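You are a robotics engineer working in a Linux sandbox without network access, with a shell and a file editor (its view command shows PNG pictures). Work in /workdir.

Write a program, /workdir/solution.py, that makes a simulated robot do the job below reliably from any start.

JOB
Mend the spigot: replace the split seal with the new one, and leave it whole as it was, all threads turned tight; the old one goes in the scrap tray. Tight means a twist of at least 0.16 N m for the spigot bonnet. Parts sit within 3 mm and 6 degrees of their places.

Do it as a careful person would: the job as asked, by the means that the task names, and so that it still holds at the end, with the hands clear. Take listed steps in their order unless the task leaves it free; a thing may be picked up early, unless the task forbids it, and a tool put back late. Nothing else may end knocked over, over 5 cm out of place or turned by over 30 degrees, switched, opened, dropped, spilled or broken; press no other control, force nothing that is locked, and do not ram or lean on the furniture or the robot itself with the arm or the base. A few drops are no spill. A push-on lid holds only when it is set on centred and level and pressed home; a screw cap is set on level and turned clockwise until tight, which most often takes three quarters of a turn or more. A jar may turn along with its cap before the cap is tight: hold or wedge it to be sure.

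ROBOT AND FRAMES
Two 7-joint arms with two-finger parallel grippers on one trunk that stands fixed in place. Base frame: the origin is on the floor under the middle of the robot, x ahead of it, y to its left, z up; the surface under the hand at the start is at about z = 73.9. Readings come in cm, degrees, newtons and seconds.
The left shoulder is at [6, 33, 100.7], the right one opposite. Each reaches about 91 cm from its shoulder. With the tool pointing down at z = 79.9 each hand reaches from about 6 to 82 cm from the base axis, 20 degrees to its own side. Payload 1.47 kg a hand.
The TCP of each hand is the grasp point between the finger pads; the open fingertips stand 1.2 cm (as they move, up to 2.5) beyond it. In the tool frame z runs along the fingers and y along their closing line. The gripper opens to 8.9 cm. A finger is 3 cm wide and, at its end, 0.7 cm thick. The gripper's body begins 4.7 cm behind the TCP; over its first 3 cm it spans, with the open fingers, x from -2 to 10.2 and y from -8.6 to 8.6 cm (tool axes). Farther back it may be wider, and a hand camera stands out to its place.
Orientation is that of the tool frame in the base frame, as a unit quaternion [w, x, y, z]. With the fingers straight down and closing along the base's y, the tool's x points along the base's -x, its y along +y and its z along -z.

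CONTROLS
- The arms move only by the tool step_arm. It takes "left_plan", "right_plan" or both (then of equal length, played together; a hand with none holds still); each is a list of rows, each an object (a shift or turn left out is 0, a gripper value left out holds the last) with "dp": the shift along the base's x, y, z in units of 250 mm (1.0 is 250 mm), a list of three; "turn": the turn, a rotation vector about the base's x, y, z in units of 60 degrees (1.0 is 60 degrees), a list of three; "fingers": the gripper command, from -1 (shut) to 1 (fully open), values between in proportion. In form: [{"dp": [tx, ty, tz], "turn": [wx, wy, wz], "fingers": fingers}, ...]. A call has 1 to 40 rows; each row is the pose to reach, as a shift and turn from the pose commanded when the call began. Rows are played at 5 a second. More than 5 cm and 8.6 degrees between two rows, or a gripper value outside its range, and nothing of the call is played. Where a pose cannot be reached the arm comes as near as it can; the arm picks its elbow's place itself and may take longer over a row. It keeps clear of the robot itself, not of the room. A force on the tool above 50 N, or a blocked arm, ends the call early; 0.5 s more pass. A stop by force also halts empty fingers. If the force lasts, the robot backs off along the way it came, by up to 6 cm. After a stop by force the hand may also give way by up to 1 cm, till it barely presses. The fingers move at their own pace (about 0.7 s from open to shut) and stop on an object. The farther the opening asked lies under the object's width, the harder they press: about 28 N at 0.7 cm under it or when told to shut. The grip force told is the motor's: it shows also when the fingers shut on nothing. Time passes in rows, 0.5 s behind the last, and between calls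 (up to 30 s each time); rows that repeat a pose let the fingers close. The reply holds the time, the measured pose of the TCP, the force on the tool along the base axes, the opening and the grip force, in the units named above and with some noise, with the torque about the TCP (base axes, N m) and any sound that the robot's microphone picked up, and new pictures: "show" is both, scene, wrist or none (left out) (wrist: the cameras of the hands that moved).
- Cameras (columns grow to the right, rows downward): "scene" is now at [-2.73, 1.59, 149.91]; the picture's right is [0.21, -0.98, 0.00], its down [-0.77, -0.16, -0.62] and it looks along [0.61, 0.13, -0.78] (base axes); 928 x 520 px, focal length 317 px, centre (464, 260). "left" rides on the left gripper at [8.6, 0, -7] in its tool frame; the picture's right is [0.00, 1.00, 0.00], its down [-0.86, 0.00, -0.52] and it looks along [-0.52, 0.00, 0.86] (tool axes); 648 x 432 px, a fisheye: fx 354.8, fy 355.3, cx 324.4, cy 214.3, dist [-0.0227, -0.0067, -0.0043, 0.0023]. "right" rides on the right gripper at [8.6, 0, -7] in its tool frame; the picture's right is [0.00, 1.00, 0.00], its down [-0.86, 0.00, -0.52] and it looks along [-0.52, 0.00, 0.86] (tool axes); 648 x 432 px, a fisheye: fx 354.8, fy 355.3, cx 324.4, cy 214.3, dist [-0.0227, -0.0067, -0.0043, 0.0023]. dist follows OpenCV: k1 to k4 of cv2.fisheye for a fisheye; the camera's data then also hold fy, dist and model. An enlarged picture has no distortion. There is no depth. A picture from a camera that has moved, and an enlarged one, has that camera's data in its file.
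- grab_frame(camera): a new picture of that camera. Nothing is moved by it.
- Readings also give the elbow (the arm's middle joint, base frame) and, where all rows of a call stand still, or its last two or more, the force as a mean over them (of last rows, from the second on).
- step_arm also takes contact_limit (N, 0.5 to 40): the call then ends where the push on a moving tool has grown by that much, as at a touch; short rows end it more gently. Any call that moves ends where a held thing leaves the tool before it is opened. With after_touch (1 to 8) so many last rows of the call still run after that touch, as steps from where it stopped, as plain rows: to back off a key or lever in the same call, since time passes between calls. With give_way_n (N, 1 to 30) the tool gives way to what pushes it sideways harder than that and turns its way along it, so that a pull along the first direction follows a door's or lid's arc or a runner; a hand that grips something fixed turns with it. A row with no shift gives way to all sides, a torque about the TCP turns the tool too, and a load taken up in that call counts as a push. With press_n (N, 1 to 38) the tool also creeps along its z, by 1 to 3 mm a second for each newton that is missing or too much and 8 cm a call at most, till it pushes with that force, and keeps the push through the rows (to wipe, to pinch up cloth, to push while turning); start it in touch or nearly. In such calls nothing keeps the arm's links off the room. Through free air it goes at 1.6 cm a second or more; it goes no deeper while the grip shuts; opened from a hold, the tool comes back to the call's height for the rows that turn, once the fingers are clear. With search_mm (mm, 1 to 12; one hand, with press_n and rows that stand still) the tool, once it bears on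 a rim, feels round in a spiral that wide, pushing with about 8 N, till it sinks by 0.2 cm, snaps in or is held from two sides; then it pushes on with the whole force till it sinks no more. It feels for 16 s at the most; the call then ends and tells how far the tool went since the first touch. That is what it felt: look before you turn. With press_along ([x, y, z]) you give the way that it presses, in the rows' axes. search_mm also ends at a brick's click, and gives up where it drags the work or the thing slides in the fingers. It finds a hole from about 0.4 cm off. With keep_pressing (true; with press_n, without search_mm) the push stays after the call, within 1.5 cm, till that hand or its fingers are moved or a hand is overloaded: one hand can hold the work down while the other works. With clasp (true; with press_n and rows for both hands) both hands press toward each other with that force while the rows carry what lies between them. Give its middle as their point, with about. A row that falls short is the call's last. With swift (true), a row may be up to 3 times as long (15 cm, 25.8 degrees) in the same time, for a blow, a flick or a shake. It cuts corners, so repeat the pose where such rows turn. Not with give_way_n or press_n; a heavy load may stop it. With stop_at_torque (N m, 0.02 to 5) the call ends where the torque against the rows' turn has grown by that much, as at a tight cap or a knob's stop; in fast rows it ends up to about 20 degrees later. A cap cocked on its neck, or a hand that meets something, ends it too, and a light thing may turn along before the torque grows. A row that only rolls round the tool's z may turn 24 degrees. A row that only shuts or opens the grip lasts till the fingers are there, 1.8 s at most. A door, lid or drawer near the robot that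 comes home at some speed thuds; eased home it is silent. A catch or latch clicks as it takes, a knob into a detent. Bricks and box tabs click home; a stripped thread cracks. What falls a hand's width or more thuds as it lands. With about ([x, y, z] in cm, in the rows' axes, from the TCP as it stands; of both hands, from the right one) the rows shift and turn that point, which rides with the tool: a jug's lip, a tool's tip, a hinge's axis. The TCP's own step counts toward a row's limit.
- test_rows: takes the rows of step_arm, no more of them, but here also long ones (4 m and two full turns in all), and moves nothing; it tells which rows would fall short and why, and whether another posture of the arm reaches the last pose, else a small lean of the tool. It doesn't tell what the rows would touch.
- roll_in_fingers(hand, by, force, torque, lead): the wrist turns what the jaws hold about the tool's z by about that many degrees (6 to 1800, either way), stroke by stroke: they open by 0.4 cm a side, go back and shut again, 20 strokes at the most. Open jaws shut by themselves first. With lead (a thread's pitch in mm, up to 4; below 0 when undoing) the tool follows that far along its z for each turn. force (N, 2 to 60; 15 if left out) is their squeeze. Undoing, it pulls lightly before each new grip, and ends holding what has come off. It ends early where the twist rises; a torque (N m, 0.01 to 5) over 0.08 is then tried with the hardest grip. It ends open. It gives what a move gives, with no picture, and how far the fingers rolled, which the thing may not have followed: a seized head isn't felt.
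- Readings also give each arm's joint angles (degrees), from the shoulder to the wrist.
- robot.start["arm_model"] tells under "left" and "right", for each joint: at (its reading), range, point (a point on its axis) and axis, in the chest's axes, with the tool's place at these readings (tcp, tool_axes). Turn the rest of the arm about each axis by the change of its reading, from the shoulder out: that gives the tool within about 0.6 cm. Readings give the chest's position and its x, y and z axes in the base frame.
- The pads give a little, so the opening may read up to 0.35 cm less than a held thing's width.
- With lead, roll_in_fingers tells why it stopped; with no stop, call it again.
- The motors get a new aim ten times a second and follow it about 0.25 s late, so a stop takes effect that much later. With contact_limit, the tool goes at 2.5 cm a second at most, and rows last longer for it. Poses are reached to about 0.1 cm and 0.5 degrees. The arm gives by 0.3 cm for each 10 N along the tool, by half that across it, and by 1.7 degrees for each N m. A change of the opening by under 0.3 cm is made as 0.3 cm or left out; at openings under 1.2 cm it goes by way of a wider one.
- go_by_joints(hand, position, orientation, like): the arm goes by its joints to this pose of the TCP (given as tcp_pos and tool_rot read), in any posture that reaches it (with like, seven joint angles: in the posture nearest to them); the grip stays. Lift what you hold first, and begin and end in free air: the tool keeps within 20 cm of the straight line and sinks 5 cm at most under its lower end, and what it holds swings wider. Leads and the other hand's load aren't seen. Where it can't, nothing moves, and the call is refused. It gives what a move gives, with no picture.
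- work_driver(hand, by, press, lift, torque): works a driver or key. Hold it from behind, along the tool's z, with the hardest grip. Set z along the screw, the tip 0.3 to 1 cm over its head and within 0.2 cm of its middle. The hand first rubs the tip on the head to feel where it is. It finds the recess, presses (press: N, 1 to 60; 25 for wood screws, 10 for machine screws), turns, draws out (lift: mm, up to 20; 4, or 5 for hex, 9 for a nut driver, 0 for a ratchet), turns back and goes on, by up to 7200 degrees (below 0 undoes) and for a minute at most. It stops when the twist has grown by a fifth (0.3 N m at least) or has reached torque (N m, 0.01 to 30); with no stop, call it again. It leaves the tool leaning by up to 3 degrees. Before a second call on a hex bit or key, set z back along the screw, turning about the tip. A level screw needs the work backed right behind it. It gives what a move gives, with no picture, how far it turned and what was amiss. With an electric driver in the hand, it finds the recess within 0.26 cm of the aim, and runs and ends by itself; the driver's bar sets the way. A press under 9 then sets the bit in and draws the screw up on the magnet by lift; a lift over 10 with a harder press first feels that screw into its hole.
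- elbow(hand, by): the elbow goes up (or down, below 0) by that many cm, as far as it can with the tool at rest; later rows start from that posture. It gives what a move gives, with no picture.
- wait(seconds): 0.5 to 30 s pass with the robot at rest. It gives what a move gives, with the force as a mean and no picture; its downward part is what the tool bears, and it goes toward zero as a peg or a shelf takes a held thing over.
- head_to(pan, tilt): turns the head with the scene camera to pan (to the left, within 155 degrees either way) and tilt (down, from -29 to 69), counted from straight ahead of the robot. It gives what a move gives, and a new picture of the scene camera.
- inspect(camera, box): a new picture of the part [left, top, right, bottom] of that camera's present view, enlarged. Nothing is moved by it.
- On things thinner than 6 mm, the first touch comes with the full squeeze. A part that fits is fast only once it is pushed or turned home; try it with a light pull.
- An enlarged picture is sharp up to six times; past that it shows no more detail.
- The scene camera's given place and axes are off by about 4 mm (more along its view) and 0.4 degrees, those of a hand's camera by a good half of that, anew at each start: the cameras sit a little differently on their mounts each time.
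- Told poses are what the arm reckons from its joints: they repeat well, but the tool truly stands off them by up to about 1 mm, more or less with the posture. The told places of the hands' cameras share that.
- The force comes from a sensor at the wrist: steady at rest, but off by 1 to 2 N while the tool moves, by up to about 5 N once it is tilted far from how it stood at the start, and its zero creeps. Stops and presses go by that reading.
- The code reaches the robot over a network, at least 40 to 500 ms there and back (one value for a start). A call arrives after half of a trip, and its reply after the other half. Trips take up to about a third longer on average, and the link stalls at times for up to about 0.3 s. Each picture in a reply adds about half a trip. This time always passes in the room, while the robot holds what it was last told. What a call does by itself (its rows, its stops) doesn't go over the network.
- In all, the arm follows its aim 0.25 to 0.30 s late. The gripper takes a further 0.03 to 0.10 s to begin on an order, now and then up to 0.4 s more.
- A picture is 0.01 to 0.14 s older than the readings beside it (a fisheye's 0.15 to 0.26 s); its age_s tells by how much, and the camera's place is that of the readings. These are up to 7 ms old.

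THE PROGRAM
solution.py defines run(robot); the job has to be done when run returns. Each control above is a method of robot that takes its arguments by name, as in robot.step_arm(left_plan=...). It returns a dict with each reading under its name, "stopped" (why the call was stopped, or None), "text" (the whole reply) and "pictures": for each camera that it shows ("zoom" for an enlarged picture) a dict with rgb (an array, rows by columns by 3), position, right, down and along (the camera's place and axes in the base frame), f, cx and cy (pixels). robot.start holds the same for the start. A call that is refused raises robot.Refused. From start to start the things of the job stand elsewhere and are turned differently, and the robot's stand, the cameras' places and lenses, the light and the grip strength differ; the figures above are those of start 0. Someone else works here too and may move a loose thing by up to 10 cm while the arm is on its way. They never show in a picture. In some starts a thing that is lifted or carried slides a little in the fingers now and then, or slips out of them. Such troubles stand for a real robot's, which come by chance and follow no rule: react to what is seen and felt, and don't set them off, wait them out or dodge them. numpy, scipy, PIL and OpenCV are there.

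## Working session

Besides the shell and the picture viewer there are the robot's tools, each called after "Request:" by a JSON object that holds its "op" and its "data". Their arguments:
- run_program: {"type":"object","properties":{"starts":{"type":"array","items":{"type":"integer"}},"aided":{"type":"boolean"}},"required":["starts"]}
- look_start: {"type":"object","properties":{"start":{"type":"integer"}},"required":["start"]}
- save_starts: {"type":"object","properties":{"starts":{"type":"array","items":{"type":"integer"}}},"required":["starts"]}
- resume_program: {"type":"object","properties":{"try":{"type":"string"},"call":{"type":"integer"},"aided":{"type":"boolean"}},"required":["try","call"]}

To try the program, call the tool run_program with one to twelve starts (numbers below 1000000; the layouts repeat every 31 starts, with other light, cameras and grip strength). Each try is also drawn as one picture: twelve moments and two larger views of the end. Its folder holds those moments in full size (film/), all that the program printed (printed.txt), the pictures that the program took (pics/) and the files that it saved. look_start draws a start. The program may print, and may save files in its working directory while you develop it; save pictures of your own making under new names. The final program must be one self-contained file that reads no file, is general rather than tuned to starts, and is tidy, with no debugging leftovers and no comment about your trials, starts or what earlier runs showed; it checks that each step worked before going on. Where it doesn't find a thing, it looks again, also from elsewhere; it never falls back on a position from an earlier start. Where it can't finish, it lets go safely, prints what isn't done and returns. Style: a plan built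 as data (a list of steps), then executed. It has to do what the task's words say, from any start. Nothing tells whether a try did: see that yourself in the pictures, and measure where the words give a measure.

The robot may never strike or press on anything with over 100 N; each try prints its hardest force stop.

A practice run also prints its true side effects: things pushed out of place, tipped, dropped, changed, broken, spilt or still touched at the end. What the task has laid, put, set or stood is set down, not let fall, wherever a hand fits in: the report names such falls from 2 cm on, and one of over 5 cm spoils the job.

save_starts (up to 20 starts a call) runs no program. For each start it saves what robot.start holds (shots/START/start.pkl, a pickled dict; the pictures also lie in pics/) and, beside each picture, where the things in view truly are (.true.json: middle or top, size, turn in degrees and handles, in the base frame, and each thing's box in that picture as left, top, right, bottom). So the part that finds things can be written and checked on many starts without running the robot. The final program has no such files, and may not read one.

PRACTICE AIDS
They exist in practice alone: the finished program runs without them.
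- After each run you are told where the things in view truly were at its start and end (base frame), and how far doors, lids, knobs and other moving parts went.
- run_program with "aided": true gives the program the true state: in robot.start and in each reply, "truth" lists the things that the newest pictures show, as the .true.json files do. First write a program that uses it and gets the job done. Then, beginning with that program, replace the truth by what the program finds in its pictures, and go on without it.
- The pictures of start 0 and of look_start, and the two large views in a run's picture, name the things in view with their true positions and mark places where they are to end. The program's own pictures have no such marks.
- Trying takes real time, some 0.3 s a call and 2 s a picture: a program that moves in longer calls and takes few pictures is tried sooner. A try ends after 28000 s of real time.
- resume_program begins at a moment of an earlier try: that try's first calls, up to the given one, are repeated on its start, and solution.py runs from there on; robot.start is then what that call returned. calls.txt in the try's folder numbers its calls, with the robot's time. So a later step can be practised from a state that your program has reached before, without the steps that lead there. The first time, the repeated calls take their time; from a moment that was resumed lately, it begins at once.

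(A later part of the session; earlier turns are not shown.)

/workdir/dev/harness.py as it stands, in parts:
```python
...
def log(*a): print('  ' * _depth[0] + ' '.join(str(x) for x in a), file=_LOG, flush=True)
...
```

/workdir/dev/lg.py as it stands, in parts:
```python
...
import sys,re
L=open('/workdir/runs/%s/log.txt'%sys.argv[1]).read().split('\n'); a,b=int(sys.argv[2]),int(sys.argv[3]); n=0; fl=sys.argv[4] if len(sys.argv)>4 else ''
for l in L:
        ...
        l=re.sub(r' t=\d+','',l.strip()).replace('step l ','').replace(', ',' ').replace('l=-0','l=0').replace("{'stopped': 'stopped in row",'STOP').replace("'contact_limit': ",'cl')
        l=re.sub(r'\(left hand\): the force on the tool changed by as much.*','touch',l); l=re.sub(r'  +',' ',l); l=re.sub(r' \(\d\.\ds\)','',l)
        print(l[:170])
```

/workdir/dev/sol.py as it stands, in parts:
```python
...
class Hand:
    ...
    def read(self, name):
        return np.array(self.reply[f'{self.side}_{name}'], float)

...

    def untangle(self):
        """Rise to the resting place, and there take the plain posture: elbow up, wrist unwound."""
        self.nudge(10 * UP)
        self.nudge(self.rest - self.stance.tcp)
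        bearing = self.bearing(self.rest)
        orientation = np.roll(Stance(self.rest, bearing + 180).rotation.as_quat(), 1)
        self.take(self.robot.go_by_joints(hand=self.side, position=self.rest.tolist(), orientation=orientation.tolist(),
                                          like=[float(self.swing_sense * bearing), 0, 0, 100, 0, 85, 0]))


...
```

Request:
{"op": "run_program", "data": {"starts": [16,17,19,20,22,23], "aided": true}}

```text
start 16: the program ran to its end; ended at 383 s after 157 calls; force stops 0; side effects: none; picture: runs/018_start16/film.png
truly, at the start (base frame, cm): new seal middle [54.1, -3.9, 75.9], turned -133.0 degrees; spigot stem middle [70.0, 10.0, 85.9], turned -90.0 degrees; spigot bonnet middle [70.0, 10.0, 84.4], turned -90.0 degrees; scrap top [55.0, 10.2, 74.4], turned -97.0 degrees
truly, at the end (base frame, cm): new seal middle [56.2, 6.2, 76.3], turned -2.0 degrees; spigot stem middle [67.9, 28.0, 77.1], turned -90.0 degrees; spigot bonnet middle [64.7, 19.1, 76.2], turned 147.0 degrees; split seal middle [55.4, 10.0, 75.7], turned 82.0 degrees; scrap top [55.1, 10.2, 74.4], turned -97.0 degrees; portion wheel middle [52.2, 63.0, 76.1], turned -90.0 degrees; dispenser knob middle [63.9, 63.9, 76.2], turned -90.0 degrees; portion wheel middle [52.2, 71.5, 76.1], turned -90.0 degrees; granola name card middle [70.5, 63.9, 76.1], turned -90.0 degrees; dispenser knob middle [63.9, 71.5, 76.2], turned -90.0 degrees; drying rest middle [65.0, 71.5, 74.9], turned -90.0 degrees
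Setback: dropped on purpose.
Setback: dropped on purpose.
Setback: dropped on purpose.
Setback: no hand can get at the new seal.
Setback: the new seal is no longer where it was.
Setback: no hand can get at the new seal.
Setback: no hand can get at the new seal.
Setback: no hand can get at the new seal.
Not done: push the new seal home (no hand can get at the new seal); put the stem back; screw the bonnet on; check that the bonnet is tight.
calls 157 time 383 cpu 10

start 17: the program ran to its end; ended at 852 s after 351 calls; force stops 0; side effects: none; picture: runs/018_start17/film.png
truly, at the start (base frame, cm): new seal middle [44.9, -3.2, 75.9], turned -79.0 degrees; spigot stem middle [55.0, 0.0, 85.9], turned -90.0 degrees; spigot bonnet middle [55.0, 0.0, 84.4], turned -90.0 degrees; scrap top [61.5, -15.1, 74.4], turned -33.0 degrees
truly, at the end (base frame, cm): spigot stem middle [55.0, 0.0, 85.9], turned 92.0 degrees; spigot bonnet middle [55.0, 0.0, 84.4], turned -81.0 degrees; split seal middle [61.5, -15.3, 75.7], turned 156.0 degrees; scrap top [61.5, -15.1, 74.4], turned -33.0 degrees; dispenser knob middle [48.9, 53.9, 76.2], turned -90.0 degrees; granola name card middle [55.5, 53.9, 76.1], turned -90.0 degrees; portion wheel middle [37.2, 53.0, 76.1], turned -90.0 degrees; wheel chute middle [63.5, 52.5, 77.3], turned -90.0 degrees; dispenser knob middle [48.9, 61.5, 76.2], turned -90.0 degrees; almonds name card middle [55.5, 61.5, 76.1], turned -90.0 degrees; drying rest middle [50.0, 61.5, 74.9], turned -90.0 degrees; portion wheel middle [37.2, 61.5, 76.1], turned -90.0 degrees; wheel chute middle [63.5, 61.5, 77.3], turned -90.0 degrees; dispenser knob middle [48.9, 69.1, 76.2], turned -90.0 degrees
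Setback: dropped on purpose.
Setback: dropped on purpose.
Setback: dropped on purpose.
Setback: dropped on purpose.
The spigot is mended.
calls 351 time 852 cpu 24

start 19: the program ran to its end; ended at 469 s after 224 calls; force stops 0; side effects: none; picture: runs/018_start19/film.png
truly, at the start (base frame, cm): new seal middle [52.5, -0.6, 75.9], turned -37.0 degrees; spigot stem middle [65.0, 5.0, 85.9], turned -90.0 degrees; spigot bonnet middle [65.0, 5.0, 84.4], turned -90.0 degrees; scrap top [64.6, -17.9, 74.4], turned -64.0 degrees; scrap tray middle [64.6, -17.9, 75.1], turned -64.0 degrees
truly, at the end (base frame, cm): new seal middle [65.5, -7.6, 75.3], turned 119.0 degrees; spigot stem middle [55.6, 13.8, 75.0], turned -19.0 degrees; spigot bonnet middle [66.2, 19.9, 76.5], turned -38.0 degrees; split seal middle [64.8, -17.8, 75.7], turned 113.0 degrees; scrap top [64.6, -17.9, 74.4], turned -64.0 degrees; portion wheel middle [47.2, 58.0, 76.1], turned -90.0 degrees; dispenser knob middle [58.9, 58.9, 76.2], turned -90.0 degrees; portion wheel middle [47.2, 66.5, 76.1], turned -90.0 degrees; granola name card middle [65.5, 58.9, 76.1], turned -90.0 degrees; dispenser knob middle [58.9, 66.5, 76.2], turned -90.0 degrees; drying rest middle [60.0, 66.5, 74.9], turned -90.0 degrees; wheel chute middle [73.5, 57.5, 77.3], turned -90.0 degrees; almonds name card middle [65.5, 66.5, 76.1], turned -90.0 degrees; dispenser knob middle [58.9, 74.1, 76.2], turned -90.0 degrees; wheel chute middle [73.5, 66.5, 77.3], turned -90.0 degrees; scrap tray middle [64.6, -17.9, 75.1], turned -64.0 degrees
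Setback: dropped on purpose.
Setback: dropped on purpose.
Setback: the split seal was not where the fingers went.
Setback: the split seal is no longer where it was.
Setback: the split seal was not where the fingers went.
Setback: dropped on purpose.
Setback: the new seal was not where the fingers went.
Setback: the new seal was not where the fingers went.
Setback: the new seal was not where the fingers went.
Setback: the new seal was not where the fingers went.
Setback: the new seal was not where the fingers went.
Not done: push the new seal home (the new seal was not where the fingers went); put the stem back; screw the bonnet on; check that the bonnet is tight.
calls 224 time 468 cpu 15

start 20: the program ran to its end; ended at 785 s after 323 calls; force stops 0; side effects: none; picture: runs/018_start20/film.png
truly, at the start (base frame, cm): new seal middle [55.9, 3.2, 75.9], turned 129.0 degrees; spigot stem middle [55.0, 15.0, 85.9], turned -90.0 degrees; spigot bonnet middle [55.0, 15.0, 84.4], turned -90.0 degrees; scrap top [45.8, -9.2, 74.4], turned -112.0 degrees; scrap tray middle [45.8, -9.2, 75.1], turned -112.0 degrees
truly, at the end (base frame, cm): spigot stem middle [55.1, 15.0, 85.9], turned 91.0 degrees; spigot bonnet middle [55.0, 15.0, 84.4], turned -17.0 degrees; split seal middle [45.7, -9.9, 75.7], turned 11.0 degrees; scrap top [45.8, -9.2, 74.4], turned -112.0 degrees; dispenser knob middle [48.9, 68.9, 76.2], turned -90.0 degrees; granola name card middle [55.5, 68.9, 76.1], turned -90.0 degrees; portion wheel middle [37.2, 68.0, 76.1], turned -90.0 degrees; wheel chute middle [63.5, 67.5, 77.3], turned -90.0 degrees; dispenser knob middle [48.9, 76.5, 76.2], turned -90.0 degrees; almonds name card middle [55.5, 76.5, 76.1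], turned -90.0 degrees; drying rest middle [50.0, 76.5, 74.9], turned -90.0 degrees; portion wheel middle [37.2, 76.5, 76.1], turned -90.0 degrees
Setback: dropped on purpose.
Setback: dropped on purpose.
Setback: dropped on purpose.
Setback: dropped on purpose.
The spigot is mended.
calls 323 time 785 cpu 21

start 22: the program ran to its end; ended at 920 s after 397 calls; force stops 0; side effects: none; picture: runs/018_start22/film.png
truly, at the start (base frame, cm): new seal middle [35.1, -1.6, 75.9], turned 33.0 degrees; spigot stem middle [55.0, 10.0, 85.9], turned -90.0 degrees; spigot bonnet middle [55.0, 10.0, 84.4], turned -90.0 degrees; scrap top [53.6, -5.7, 74.4], turned 122.0 degrees; scrap tray middle [53.6, -5.7, 75.1], turned 122.0 degrees
truly, at the end (base frame, cm): 
Setback: dropped on purpose.
Setback: dropped on purpose.
Setback: dropped on purpose.
Setback: the stem slipped out of the fingers.
Setback: the stem cannot be brought upright.
Setback: the stem is no longer where it was.
Setback: the stem is no longer where it was.
Setback: the stem is no longer where it was.
Setback: the stem is no longer where it was.
Not done: put the stem back (the stem is no longer where it was); screw the bonnet on; check that the bonnet is tight.
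calls 397 time 920 cpu 26

start 23: the program ran to its end; ended at 1378 s after 691 calls; force stops 0; side effects: none; picture: runs/018_start23/film.png
truly, at the start (base frame, cm): new seal middle [49.4, -12.7, 75.9], turned 52.0 degrees; spigot stem middle [55.0, 5.0, 85.9], turned -90.0 degrees; spigot bonnet middle [55.0, 5.0, 84.4], turned -90.0 degrees; scrap top [58.3, -11.7, 74.4], turned -88.0 degrees; spigot leaflet middle [78.2, 4.5, 87.3], turned -82.0 degrees; scrap tray middle [58.3, -11.7, 75.1], turned -88.0 degrees
truly, at the end (base frame, cm): spigot stem middle [55.0, 4.9, 85.9], turned -75.0 degrees; spigot bonnet middle [55.0, 5.0, 84.4], turned 37.0 degrees; split seal middle [58.1, -11.7, 75.7], turned 90.0 degrees; scrap top [58.3, -11.7, 74.4], turned -88.0 degrees; dispenser knob middle [48.9, 58.9, 76.2], turned -90.0 degrees; granola name card middle [55.5, 58.9, 76.1], turned -90.0 degrees; portion wheel middle [37.2, 58.0, 76.1], turned -90.0 degrees; wheel chute middle [63.5, 57.5, 77.3], turned -90.0 degrees; dispenser knob middle [48.9, 66.5, 76.2], turned -90.0 degrees; almonds name card middle [55.5, 66.5, 76.1], turned -90.0 degrees; drying rest middle [50.0, 66.5, 74.9], turned -90.0 degrees; portion wheel middle [37.2, 66.5, 76.1], turned -90.0 degrees; wheel chute middle [63.5, 66.5, 77.3], turned -90.0 degrees; dispenser knob middle [48.9, 74.1, 76.2], turned -90.0 degrees
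Setback: dropped on purpose.
Setback: dropped on purpose.
Setback: dropped on purpose.
Setback: dropped on purpose.
Setback: the bonnet cannot be brought upright.
Setback: the bonnet cannot be brought upright.
Setback: the bonnet cannot be brought upright.
The spigot is mended.
calls 691 time 1378 cpu 43
```

```bash
cd /workdir; cat > dev/rc.py <<'E'
# rc.py RUN FROM TO: recognitions, grips and setbacks only
import sys,re
L=open('/workdir/runs/%s/log.txt'%sys.argv[1]).read().split('\n'); a,b=int(sys.argv[2]),int(sys.argv[3]); n=0; sc=''
for l in L:
    l=re.sub(r'  +',' ',l.strip()).replace('[ ','[').replace(' ]',']'); m=re.match(r'#(\d+)',l)
    if m: n=int(m.group(1))
    if l.startswith('score'): sc=l[6:10]+'/'+l[16:20]
    if not a<=n<=b: continue
    l=re.sub(r' \(\d\.\ds\)','',l)
    if l.startswith('= recognise'): print(n,'rec',sc,l.split(' P(')[-1][:100] if 'P(' in l else 'None')
    elif l.startswith('> close_on'): print(n,'close',l[l.index('C('):])
    elif l.startswith(('!!','MISCH','REFUSED')): print(n,l[:100])
    elif l.startswith('= choose_spot') and 's' in sys.argv[4:]: print(n,'spot',l[l.index('C(') if 'C(' in l else -4:])
    elif 'go_b' in l: print(n,'untangle')
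E
python dev/rc.py 018_start19 85 200 | head -24; python dev/rc.py 018_start23 330 470 s | awk 'NR<=26'
```

```text
85 rec 0.49/0.32 [49.71 1.67 75.27] [-0.6 0.8 0.]) err [0.07 0.1 -0.03] tilt 90
87 rec 0.48/0.32 [49.81 1.77 75.27] [-0.66 0.75 0.]) err [0.06 0.1 -0.03] tilt 90
96 rec 0.40/0.33 [49.58 1.46 75.27] [-0.59 0.81 0.]) err [-0.04 -0.1 -0.03] tilt 90
97 close C(2.8 right S([48.34 3.16 76.75] y131 l0) w2.5)
101 !! close_on Setback the split seal was not where the fingers went
103 rec 0.38/0.34 [49.63 1.49 75.27] [-0.62 0.79 0.]) err [-0.04 -0.12 -0.03] tilt 90
105 rec 0.39/0.33 [49.61 1.46 75.27] [-0.6 0.8 0.]) err [-0.02 -0.12 -0.03] tilt 90
108 rec 0.37/0.32 None
108 !! pick Setback the split seal is no longer where it was
110 rec 0.39/0.33 [49.62 1.52 75.27] [-0.64 0.77 0.]) err [-0.09 -0.11 -0.03] tilt 90
112 rec 0.39/0.33 [49.59 1.49 75.27] [-0.62 0.78 0.]) err [-0.09 -0.12 -0.03] tilt 90
115 rec 0.40/0.33 [49.64 1.49 75.27] [-0.62 0.79 0.]) err [-0.03 -0.11 -0.03] tilt 90
115 close C(3.1 right S([48.35 3.14 76.75] y128 l0) w2.5)
119 !! close_on Setback the split seal was not where the fingers went
121 rec 0.40/0.34 [49.57 1.46 75.27] [-0.6 0.8 0.]) err [-0.06 -0.12 -0.03] tilt 90
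123 rec 0.41/0.34 [49.61 1.46 75.27] [-0.61 0.79 0.]) err [-0.05 -0.13 -0.03] tilt 90
127 rec 0.50/0.37 [49.6 1.8 75.27] [-0.61 0.79 0.]) err [-0.06 0.2 -0.03] tilt 90
128 close C(2.5 right S([48.31 3.46 76.75] y308 l0) w2.5)
145 rec 0.47/0.33 [63.26 -18.52 75.72] [0.93 0.38 0.]) err [0.22 -0. 0.02] tilt 90
151 rec 0.63/0.51 [52.45 -0.49 74.] [0. 0. 1.]) err [-0.05 0.11 0.] tilt 0
154 rec 0.62/0.52 [52.43 -0.49 74.] [0. 0. 1.]) err [-0.07 0.11 0.] tilt 0
154 close C(0.0 left S([52.43 -0.49 79.1] y90 l0) w1.5)
160 MISCHIEF drop new seal S([61.39 -2.72 79.68] y232 l70) r 5 a 254
166 !! lower_on Slipped dropped on purpose
330 spot C(0.9 left S([53.72 17.05 77.31] y74 l20) w4.3)
333 spot C(0.9 left S([53.72 17.05 77.31] y74 l20) w4.3)
339 rec 0.70/0.61 [53.04 14.48 76.19] [0.28 0.96 0.]) err [-0.07 -0.15 -0.01] tilt 90
343 rec 0.73/0.64 [53.03 14.49 76.19] [0.29 0.96 0.]) err [-0.05 -0.14 -0.01] tilt 90
343 close C(8.4 left S([53.82 17.14 77.32] y74 l20) w4.4)
349 spot C(0.9 left S([53.7 17.02 77.35] y74 l20) w4.3)
352 spot C(0.9 left S([53.7 17.02 77.35] y74 l20) w4.3)
356 !! fetch Setback the bonnet cannot be brought upright
358 rec 0.73/0.63 [53. 14.38 76.19] [0.29 0.96 0.]) err [0.01 -0.15 -0.01] tilt 90
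362 rec 0.73/0.65 [53.02 14.39 76.19] [0.28 0.96 0.]) err [0.02 -0.14 -0.01] tilt 90
362 close C(8.4 left S([53.8 17.03 77.32] y73 l20) w4.4)
368 spot C(0.9 left S([53.73 17.07 77.27] y73 l20) w4.3)
371 spot C(0.9 left S([53.73 17.07 77.27] y73 l20) w4.3)
377 rec 0.70/0.61 [53.05 14.4 76.19] [0.29 0.96 0.]) err [-0.04 -0.13 -0.01] tilt 90
381 rec 0.73/0.65 [53.06 14.43 76.19] [0.28 0.96 0.]) err [-0.04 -0.1 -0.01] tilt 90
381 close C(8.4 left S([53.84 17.08 77.32] y73 l20) w4.4)
387 spot C(0.9 left S([53.73 17.09 77.31] y74 l20) w4.3)
390 spot C(0.9 left S([53.73 17.09 77.31] y74 l20) w4.3)
396 rec 0.71/0.62 [53. 14.42 76.19] [0.29 0.96 0.]) err [0.01 -0.11 -0.01] tilt 90
400 rec 0.72/0.63 [52.99 14.42 76.19] [0.28 0.96 0.]) err [-0.01 -0.1 -0.01] tilt 90
400 close C(8.4 left S([53.77 17.07 77.32] y73 l20) w4.4)
406 spot C(0.9 left S([53.72 17.07 77.27] y74 l20) w4.3)
409 spot C(0.9 left S([53.72 17.07 77.27] y74 l20) w4.3)
415 rec 0.69/0.60 [53.01 14.38 76.19] [0.28 0.96 0.]) err [0.02 -0.15 -0.01] tilt 90
419 rec 0.72/0.63 [53.04 14.38 76.19] [0.28 0.96 0.]) err [0.03 -0.14 -0.01] tilt 90
419 close C(8.4 left S([53.81 17.03 77.32] y74 l20) w4.4)
```

```bash
cd /workdir; wc -l dev/sol.py; sed -n 1,460p dev/sol.py
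```

```text
1308 dev/sol.py
"""Mend the spigot: open it, swap the split seal for the new one, and close it tight again.

The job is the list of steps in PLAN. Each step looks before it acts and checks its result;
after a setback (a part that slipped, was moved or did not seat) it is taken up again from
what is then seen. Lengths are in cm, angles in degrees, forces in newtons.
"""
from dataclasses import dataclass, replace
from itertools import product

import cv2
import numpy as np
from scipy import ndimage
from scipy.spatial.transform import Rotation

UP = np.array([0.0, 0.0, 1.0])
TABLE = 74.0
NECK = 9.05            # top of the spigot's open neck, above the table
BORE = 1.4             # inner radius of that neck
TRAY = (5.5, 4.25)     # half length and half width of the scrap tray

FULL_OPENING = 8.9
FINGER_TIP = 2.45      # how far shut fingers reach beyond the TCP
WRIST_REACH = 63.5     # from the shoulder to the wrist joint
WORK_YAW = 90.0        # at the spigot the hand's camera looks along the table

TIGHT = 0.16           # N m that the bonnet has to bear
TIGHTEN_TO = 0.3
HARDEST_PUSH = 38.0
ATTEMPTS = 6


class Setback(Exception):
    """A step did not come off; it may be tried again."""


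class Slipped(Setback):
    """The held part left the fingers."""


class Missing(Exception):
    """A thing is nowhere to be seen."""


# ---------------------------------------------------------------- parts and poses

def unit(vectors):
    return vectors / np.linalg.norm(vectors, axis=-1, keepdims=True)


def heading(angle):
    """The level direction at this angle from the base's x."""
    angle = np.radians(angle)
    return np.stack([np.cos(angle), np.sin(angle), 0 * angle], axis=-1)


def angle_of(vector):
    return np.degrees(np.arctan2(vector[1], vector[0]))


def apart(a, b):
    """The level distance between points."""
    return np.linalg.norm(np.subtract(a, b)[..., :2], axis=-1)


def wrapped(angle):
    return (angle + 180) % 360 - 180


@dataclass(frozen=True)
class Pose:
    """Where a round part is: the middle of its base, and the direction of its axis."""
    base: np.ndarray
    axis: np.ndarray

    def at(self, height):
        return self.base + np.multiply.outer(height, self.axis)

    def moved(self, twist, pivot):
        """Shifted by twist[:3] and turned about the pivot by the rotation vector twist[3:]."""
        turn = Rotation.from_rotvec(twist[3:], degrees=True)
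        return Pose(pivot + turn.apply(self.base - pivot) + twist[:3], turn.apply(self.axis))

    @property
    def upright(self):
        return self.axis[2] > 0.7

    @property
    def lying(self):
        return abs(self.axis[2]) <= 0.7


@dataclass(frozen=True)
class Part:
    """A round part; heights count from its base along its axis."""
    name: str
    colour: str
    shape: tuple        # stacked cylinders: (radius, from, to)
    rims: tuple         # circles that show as edges: (radius, height)
    seat: float         # height of its base above the table when it is fitted
    hold: float         # height of the TCP in an upright grip
    width: float        # the opening in that grip
    waist: float        # where it is taken in any other grip
    paint: float = 0.0  # height at which its colour begins
    droop: float = 0.0  # how far its top end sinks when it lies

    @property
    def length(self):
        return self.shape[-1][2]

    @property
    def radius(self):
        return max(radius for radius, _, _ in self.shape)

    def above(self, height):
        """What is left of the part above this height."""
        return replace(self, rims=tuple(rim for rim in self.rims if rim[1] >= height),
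                       shape=tuple((r, max(low, height), high) for r, low, high in self.shape
                                   if high > height))

    def surface(self, pose):
        """Points on each of its cylinders."""
        across = unit(np.cross(pose.axis, UP if pose.lying else heading(0.0)))
        ring = heading(np.arange(0, 360, 15.0))[:, :2] @ [across, np.cross(pose.axis, across)]
        return np.array([np.concatenate([centre + r * ring for centre in pose.at(np.linspace(low, high, 3))])
                         for r, low, high in self.shape])


BONNET = Part('bonnet', 'red', shape=((2.19, 0, 4.95),),
              rims=((2.19, 0), (1.75, 0), (2.19, 4.95), (0.66, 4.95)),
              seat=7.87, hold=3.45, width=4.4, waist=2.6)
STEM = Part('stem', 'red', shape=((1.19, 0, 2), (0.9, 2, 3.6), (0.59, 3.6, 6.2)),
            rims=((1.19, 0), (1.19, 2), (0.59, 5), (0.45, 6.2)),
            seat=8.8, hold=4.7, width=1.8, waist=2.1, paint=5.0, droop=8.0)
NEW_SEAL = Part('new seal', 'blue', shape=((1.1, 0, 0.35), (1.27, 0.35, 2.17), (0.75, 2.17, 3.8)),
                rims=((1.1, 0), (1.27, 0.35), (1.27, 2.17), (0.75, 2.17), (0.75, 3.8)),
                seat=6.6, hold=5.1, width=1.5, waist=2.1)
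OLD_SEAL = replace(NEW_SEAL, name='split seal', colour='tan')
CLOSED = replace(BONNET, name='bonnet with the stem showing',
                 shape=BONNET.shape + ((0.59, 4.95, 7.13),),
                 rims=((2.19, 0), (2.19, 4.95), (0.59, 5.93), (0.45, 7.13)))


@dataclass(frozen=True)
class Stance:
    """A pose of a hand. Its camera looks toward yaw; lean tilts the fingers to the camera's side."""
    tcp: np.ndarray
    yaw: float
    lean: float = 0.0

    @property
    def rotation(self):
        return Rotation.from_euler('ZY', [self.yaw, 180 + self.lean], degrees=True)

    @property
    def overhang(self):
        """How far the lowest corner of a finger is under the TCP."""
        lean = np.radians(self.lean)
        return FINGER_TIP * np.cos(lean) + 1.5 * abs(np.sin(lean))

    def shifted(self, by):
        return replace(self, tcp=self.tcp + by)

    def level_at(self, z):
        return self.shifted((z - self.tcp[2]) * UP)

    def toward(self, other, share):
        return Stance(self.tcp + share * (other.tcp - self.tcp), self.yaw + share * (other.yaw - self.yaw),
                      self.lean + share * (other.lean - self.lean))

    def to_tool(self, pose):
        back = self.rotation.inv()
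        return Pose(back.apply(pose.base - self.tcp), back.apply(pose.axis))

    def from_tool(self, pose):
        return Pose(self.tcp + self.rotation.apply(pose.base), self.rotation.apply(pose.axis))


# ---------------------------------------------------------------- seeing

class View:
    """A picture with its camera, and the colours in it balanced on the pale green table."""

    def __init__(self, picture, hand=None):
        mount = hand.mount if hand else np.zeros(6)
        told = np.array([picture['right'], picture['down'], picture['along']], float)
        self.origin = picture['position'] + mount[:3] @ told
        self.axes = Rotation.from_rotvec(mount[3:], degrees=True).as_matrix().T @ told
        self.fingers = (hand.stance, hand.opening) if hand else None

        self.focal = np.array([picture['f'], picture.get('fy', picture['f'])])
        self.centre = np.array([picture['cx'], picture['cy']])
        self.angles = np.linspace(0, 1.4, 2000)
        if picture.get('model') == 'fisheye':
            self.radii = self.angles * np.polyval([*picture['dist'][::-1], 1], self.angles ** 2)
        else:
            self.radii = np.tan(self.angles)

        self.rgb = cv2.GaussianBlur(picture['rgb'].astype(np.float32), (0, 0), 0.8)
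        logs = np.log(cv2.GaussianBlur(self.rgb, (0, 0), 0.6) + 6)
        self.light = logs[..., 1]
        self.red, self.blue = logs[..., 0] - self.light, logs[..., 2] - self.light
        table = ((abs(self.red + self.blue + 0.24) < 0.11) & (abs(self.red - self.blue) < 0.2)
                 & (self.light > 4.3))
        if table.mean() > 0.02:
            self.red -= np.median(self.red[table]) + 0.11
            self.blue -= np.median(self.blue[table]) + 0.11

    def project(self, points):
        local = (points - self.origin) @ self.axes.T
        aside = np.linalg.norm(local[..., :2], axis=-1, keepdims=True) + 1e-9
        radius = np.interp(np.arctan2(aside, local[..., 2:]), self.angles, self.radii)
        return self.centre + self.focal * local[..., :2] / aside * radius

    def rays(self, pixels):
        flat = (pixels - self.centre) / self.focal
        radius = np.linalg.norm(flat, axis=-1, keepdims=True) + 1e-9
        angle = np.interp(radius, self.radii, self.angles)
        return np.concatenate([flat / radius * np.sin(angle), np.cos(angle)], axis=-1) @ self.axes

    def hit(self, rays, z):
        """Where the rays meet this level."""
        return self.origin + rays * (z - self.origin[2]) / np.minimum(rays[..., 2:], -1e-3)

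    @staticmethod
    def sample(image, pixels, border=cv2.BORDER_REPLICATE):
        return cv2.remap(image, pixels.astype(np.float32), None, cv2.INTER_LINEAR, borderMode=border)

    def mask(self, colour):
        r, b = self.red, self.blue
        if colour == 'table':
            sure = maybe = (abs(r + b + 0.25) < 0.09) & (abs(r - b) < 0.08) & (self.light > 4.0)
        elif colour == 'red':
            sure, maybe = r + 1.5 * np.minimum(b, 0) > 0.25, (r > 0.2) & (r > -b)
        elif colour == 'blue':
            sure, maybe = (b - r > 0.55) & (b > 0.15), (b - r > 0.35) & (b > 0.05)
        elif colour == 'yellow':
            sure = maybe = (b < -0.45) & (r + 0.15 * b < 0.1)
        else:
            sure = maybe = (b < -0.3) & (r + 0.15 * b > 0.08) & (r < -0.65 * b)
        core = cv2.morphologyEx(sure.astype(np.uint8), cv2.MORPH_OPEN, np.ones((3, 3)))
        return cv2.dilate(core, np.ones((7, 7))) & maybe

    def patches(self, colour):
        """The outlines of the patches of this colour."""
        outlines, _ = cv2.findContours(self.mask(colour), cv2.RETR_EXTERNAL, cv2.CHAIN_APPROX_NONE)
        return [outline[:, 0] for outline in outlines]

    def edges(self, part, pose):
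        """Points on those edges of the part that the camera can see, and the edges' directions."""
        eye = self.origin - pose.base
        outward = eye - (eye @ pose.axis) * pose.axis
        plane = unit(np.array([outward, np.cross(pose.axis, outward)]))
        points, tangents = [], []
        for radius, height in part.rims:
            turns = np.linspace(0, 360, int(16 + 20 * radius), endpoint=False)
            points.append(pose.at(height) + radius * heading(turns)[:, :2] @ plane)
            tangents.append(heading(turns + 90)[:, :2] @ plane)
        for (radius, low, high), side in product(part.shape, (-1, 1)):
            heights = np.arange(low + 0.15, high - 0.1, 0.25)
            turn = side * np.degrees(np.arccos(min(radius / np.linalg.norm(outward), 1)))
            points.append(pose.at(heights) + radius * heading(turn)[:2] @ plane)
            tangents.append(np.tile(pose.axis, (len(heights), 1)))
        points, tangents = np.concatenate(points), np.concatenate(tangents)

        sight = points[:, None] + np.arange(0.1, 7, 0.1)[:, None] * unit(self.origin - points)[:, None]
        along = (sight - pose.base) @ pose.axis
        aside = np.linalg.norm(sight - pose.at(along), axis=-1)
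        hidden = np.any([(aside < radius - 0.02) & (along > low + 0.01) & (along < high - 0.01)
                         for radius, low, high in part.shape], axis=(0, 2))
        if self.fingers:
            stance, opening = self.fingers
            x, y, z = np.moveaxis((sight - stance.tcp) @ stance.rotation.as_matrix(), -1, 0)
            behind = (abs(x) < 1.55) & (abs(abs(y) - opening / 2 - 0.6) < 0.7) & (z < FINGER_TIP + 0.1)
            hidden |= behind.any(axis=1) & (behind.any(axis=1).mean() < 0.8)
        return points[~hidden], tangents[~hidden]

    def fit(self, part, pose, shifts, turns=(), pivot=None):
        """Move the pose, by up to the given shifts and turns, till its edges lie on the picture's.

        Returns the pose and how sharply its edges show, from 0 to 1.
        """
        twists = np.array([[*shift, 0, 0, 0] for shift in shifts] + [[0, 0, 0, *turn] for turn in turns])
        pivot = pose.at(part.length / 2) if pivot is None else pivot
        first, amounts = pose, np.zeros(len(twists))
        for scale in (1, 0.3, 0.1):
            points, tangents = self.edges(part, pose)
            pixels = self.project(points)
            normals = unit(self.project(points + 0.02 * tangents) - pixels + 1e-9)[:, ::-1] * [-1, 1]
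            flow = twists[:, None, :3] + np.cross(np.radians(twists[:, None, 3:]), points - pivot)
            across = ((self.project(points + flow / 100) - pixels) * normals).sum(axis=-1) * 100
            reach = abs(across).max(axis=1) * scale

            # Edge strength along each normal, in quarters of a pixel.
            half = int(4 * reach.sum()) + 4
            offsets = np.arange(-half - 2, half + 3)[:, None] / 4
            colours = self.sample(self.rgb, pixels[:, None] + offsets * normals[:, None])
            slope = np.linalg.norm(colours[:, 4:] - colours[:, :-4], axis=-1)
            strength = slope / (slope + 8)

            ranges = [np.linspace(-scale, scale, 2 * int(np.clip(r / 1.5, 5, 14)) + 1) for r in reach]
            steps = np.stack(np.meshgrid(*ranges), axis=-1).reshape(-1, len(ranges))
            scores = strength[np.arange(len(points)), (4 * steps @ across + half + 0.5).astype(int)].mean(axis=1)
            best = np.argmax(scores - 0.02 * ((amounts + steps) ** 2).sum(axis=1))
            amounts += steps[best]
            pose = first.moved(amounts @ twists, pivot)
        return pose, scores[best]

    def silhouette(self, part, pose):
        """The mask that the coloured portion of the part would fill."""
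        drawn = np.zeros(self.light.shape, np.uint8)
        for cylinder in part.above(part.paint).surface(pose):
            cv2.fillConvexPoly(drawn, cv2.convexHull(self.project(cylinder).round().astype(np.int32)), 1)
        return drawn

    def overlap(self, part, pose, patch):
        """How well that mask matches the patch, from 0 to 1."""
        drawn = self.silhouette(part, pose)
        seen = cv2.fillPoly(np.zeros_like(drawn), [patch], 1)
        return np.count_nonzero(drawn & seen) / np.count_nonzero(drawn | seen)


@dataclass(frozen=True)
class Sighting:
    """A patch that has the colour and about the size of a part, if that part is at this place."""
    patch: np.ndarray
    ray: np.ndarray
    place: np.ndarray
    misfit: float


def sightings(view, part, level):
    """What could be the part, were its base at this level."""
    painted = part.above(part.paint)
    span = 1.08 * np.sqrt(sum(2 * radius * (high - low) for radius, low, high in painted.shape))
    for patch in view.patches(part.colour):
        rays = view.rays(cv2.convexHull(patch)[:, 0])
        moments = cv2.moments(patch)
        if moments['m00'] < 4:
            continue
        ray = view.rays(np.array([moments['m10'], moments['m01']]) / moments['m00'])
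        middle = view.hit(ray, level + (part.paint + part.length) / 2)
        size = np.sqrt(abs(np.cross(rays, np.roll(rays, 1, axis=0)).sum(axis=0) @ ray) / 2)
        misfit = abs(np.log(size * np.linalg.norm(middle - view.origin) / span))
        if ray[2] < -0.3 and misfit < 0.55:
            yield Sighting(patch, ray, np.array([*middle[:2], level]), misfit)


def likeliest(found, least):
    """Of (pose, score) pairs, the pose with the best score if that is at least so much; or None."""
    return max([(None, least), *found], key=lambda pair: pair[1])[0]


# ---------------------------------------------------------------- what is on the table

class Bench:
    """What is known of the table: its bare places, and where the things of the job are."""

    def __init__(self):
        self.cells = np.stack(np.meshgrid(np.arange(10.0, 115), np.arange(-80.0, 81), [TABLE],
                                          indexing='ij'), axis=-1)[:, :, 0]
        self.bare = np.zeros(self.cells.shape[:2], bool)
        self.spigot = None      # foot of its axis
        self.pipe = heading(0.0)
        self.tray = None        # its middle, and the direction of its long side
        self.fitted = [OLD_SEAL, STEM, BONNET]
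        self.loose = {}         # part: pose

    def notice(self, view):
        """Take in what a picture shows of the table, the tray and the new seal."""
        seen = view.sample(view.mask('table'), view.project(self.cells), cv2.BORDER_CONSTANT)
        self.bare |= ndimage.binary_opening(seen, np.ones((2, 2)))
        for patch in view.patches('yellow'):
            rays = view.rays(patch)
            middle, sides, angle = cv2.minAreaRect(view.hit(rays, TABLE + 1.1)[:, :2].astype(np.float32))
            middle = np.array([*middle, TABLE])
            excess = np.sort(sides)[::-1] - 2 * np.array(TRAY)
            if rays[:, 2].max() < -0.5 and np.all(abs(excess - 1.2) < 2) and self.bare_round(middle, 9) > 0.3:
                self.tray = Pose(middle, heading(angle + 90.0 * (sides[1] > sides[0])))
        if NEW_SEAL in self.loose:
            last = self.loose[NEW_SEAL].base
            places = [place for place in self.places_of(view, NEW_SEAL) if apart(place, last) < 13]
            if len(places) == 1 and apart(places[0], last) > 3:
                self.loose[NEW_SEAL] = Pose(places[0], UP)

    def bare_round(self, point, radius):
        """The share of the table that is bare on a circle round the point."""
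        return self.bare[abs(apart(self.cells, point) - radius) < 1].sum() / (4 * np.pi * radius)

    def places_of(self, view, part):
        """Places on the table where the picture shows something like the part, the likeliest first."""
        found = sorted(sightings(view, part, TABLE), key=lambda sighting: sighting.misfit)
        return [sighting.place for sighting in found
                if self.bare_round(sighting.place, 4) > 0.3 or self.floor(sighting.place) > TABLE]

    def find_upright(self, views, part, level):
        """The pose of the part that stands at this level, from the picture that shows it best; or None."""
        found = []
        for view in views:
            for sighting in sightings(view, part, level):
                if self.bare_round(sighting.place, 9) > 0.3:
                    pose, sharpness = view.fit(part, Pose(sighting.place, UP), np.eye(3)[:2])
                    found.append((pose, sharpness * view.overlap(part, pose, sighting.patch)))
        return likeliest(found, 0.5)

    def on_plate(self, points, margin=0.0):
        offset = points - self.spigot
        return ((abs(offset @ self.pipe - 1) < 5.5 + margin)
                & (abs(offset @ np.cross(UP, self.pipe)) < 6 + margin))

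    def in_tray(self, points, margin=0.0):
        offset = points - self.tray.base
        return ((abs(offset @ self.tray.axis) < TRAY[0] + margin)
                & (abs(offset @ np.cross(UP, self.tray.axis)) < TRAY[1] + margin))

    def floor(self, point):
        """The level on which a loose part rests here."""
        raised = (self.spigot is not None and self.on_plate(point)) or (self.tray and self.in_tray(point))
        return TABLE + 0.45 * bool(raised)

    def seated(self, part, raised=0.0):
        return Pose(self.spigot + (part.seat + raised) * UP, UP)

    def is_seated(self, part, pose):
        return pose is not None and np.linalg.norm(pose.base - self.seated(part).base) < 0.25

    def perched(self, pose):
        """Is a part in this pose up on the spigot?"""
        return pose.base[2] > TABLE + 6 and apart(pose.base, self.spigot) < 3

    def showing(self, part, pose):
        """The portion of a part in this pose that the spigot's neck does not hide."""
        sunk = self.perched(pose) and part.radius < BORE
        return part.above(TABLE + NECK - 0.5 - pose.base[2]) if sunk else part

    def obstacles(self, without=None):
        """Points on all that a hand must keep off. What is not known rises like a ramp."""
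        unknown = np.maximum.accumulate(self.bare, axis=0) & ~self.bare
        points = [part.surface(pose).reshape(-1, 3)[::2] for part, pose in self.loose.items() if part != without]
        if self.spigot is not None:
            unknown &= ~self.on_plate(self.cells, 1.5)
            points += [part.surface(self.seated(part)).reshape(-1, 3)[::2] for part in self.fitted]
            body = [(x, y, z) for x, y, z in product(np.arange(-2, 7.1), (-2.7, -1.8, 0, 1.8, 2.7), (3, 6, NECK))
                    if np.hypot(x, y) < 2.2 or (x > 0 and abs(y) < 2 and z < NECK) or x > 4]
            points.append(self.spigot + np.array(body) @ [self.pipe, np.cross(UP, self.pipe), UP])
        if self.tray:
            unknown &= ~self.in_tray(self.cells, 2)
            rim = self.in_tray(self.cells, 0.5) & ~self.in_tray(self.cells, -0.5)
            points.append(self.cells[rim] + 2.2 * UP)
        depth = ndimage.distance_transform_edt(unknown)
        ramp = (depth > 2) & (depth < 16)
        points.append(self.cells[ramp] + np.outer(2 * depth[ramp] - 3.5, UP))
        return np.concatenate(points)

    @property
    def middle(self):
        """The middle of the table, where a part that slips has most room to roll."""
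        return self.cells[self.bare].mean(axis=0)

    def free_spots(self):
        """Places with bare table all round, each with the room that it has."""
```

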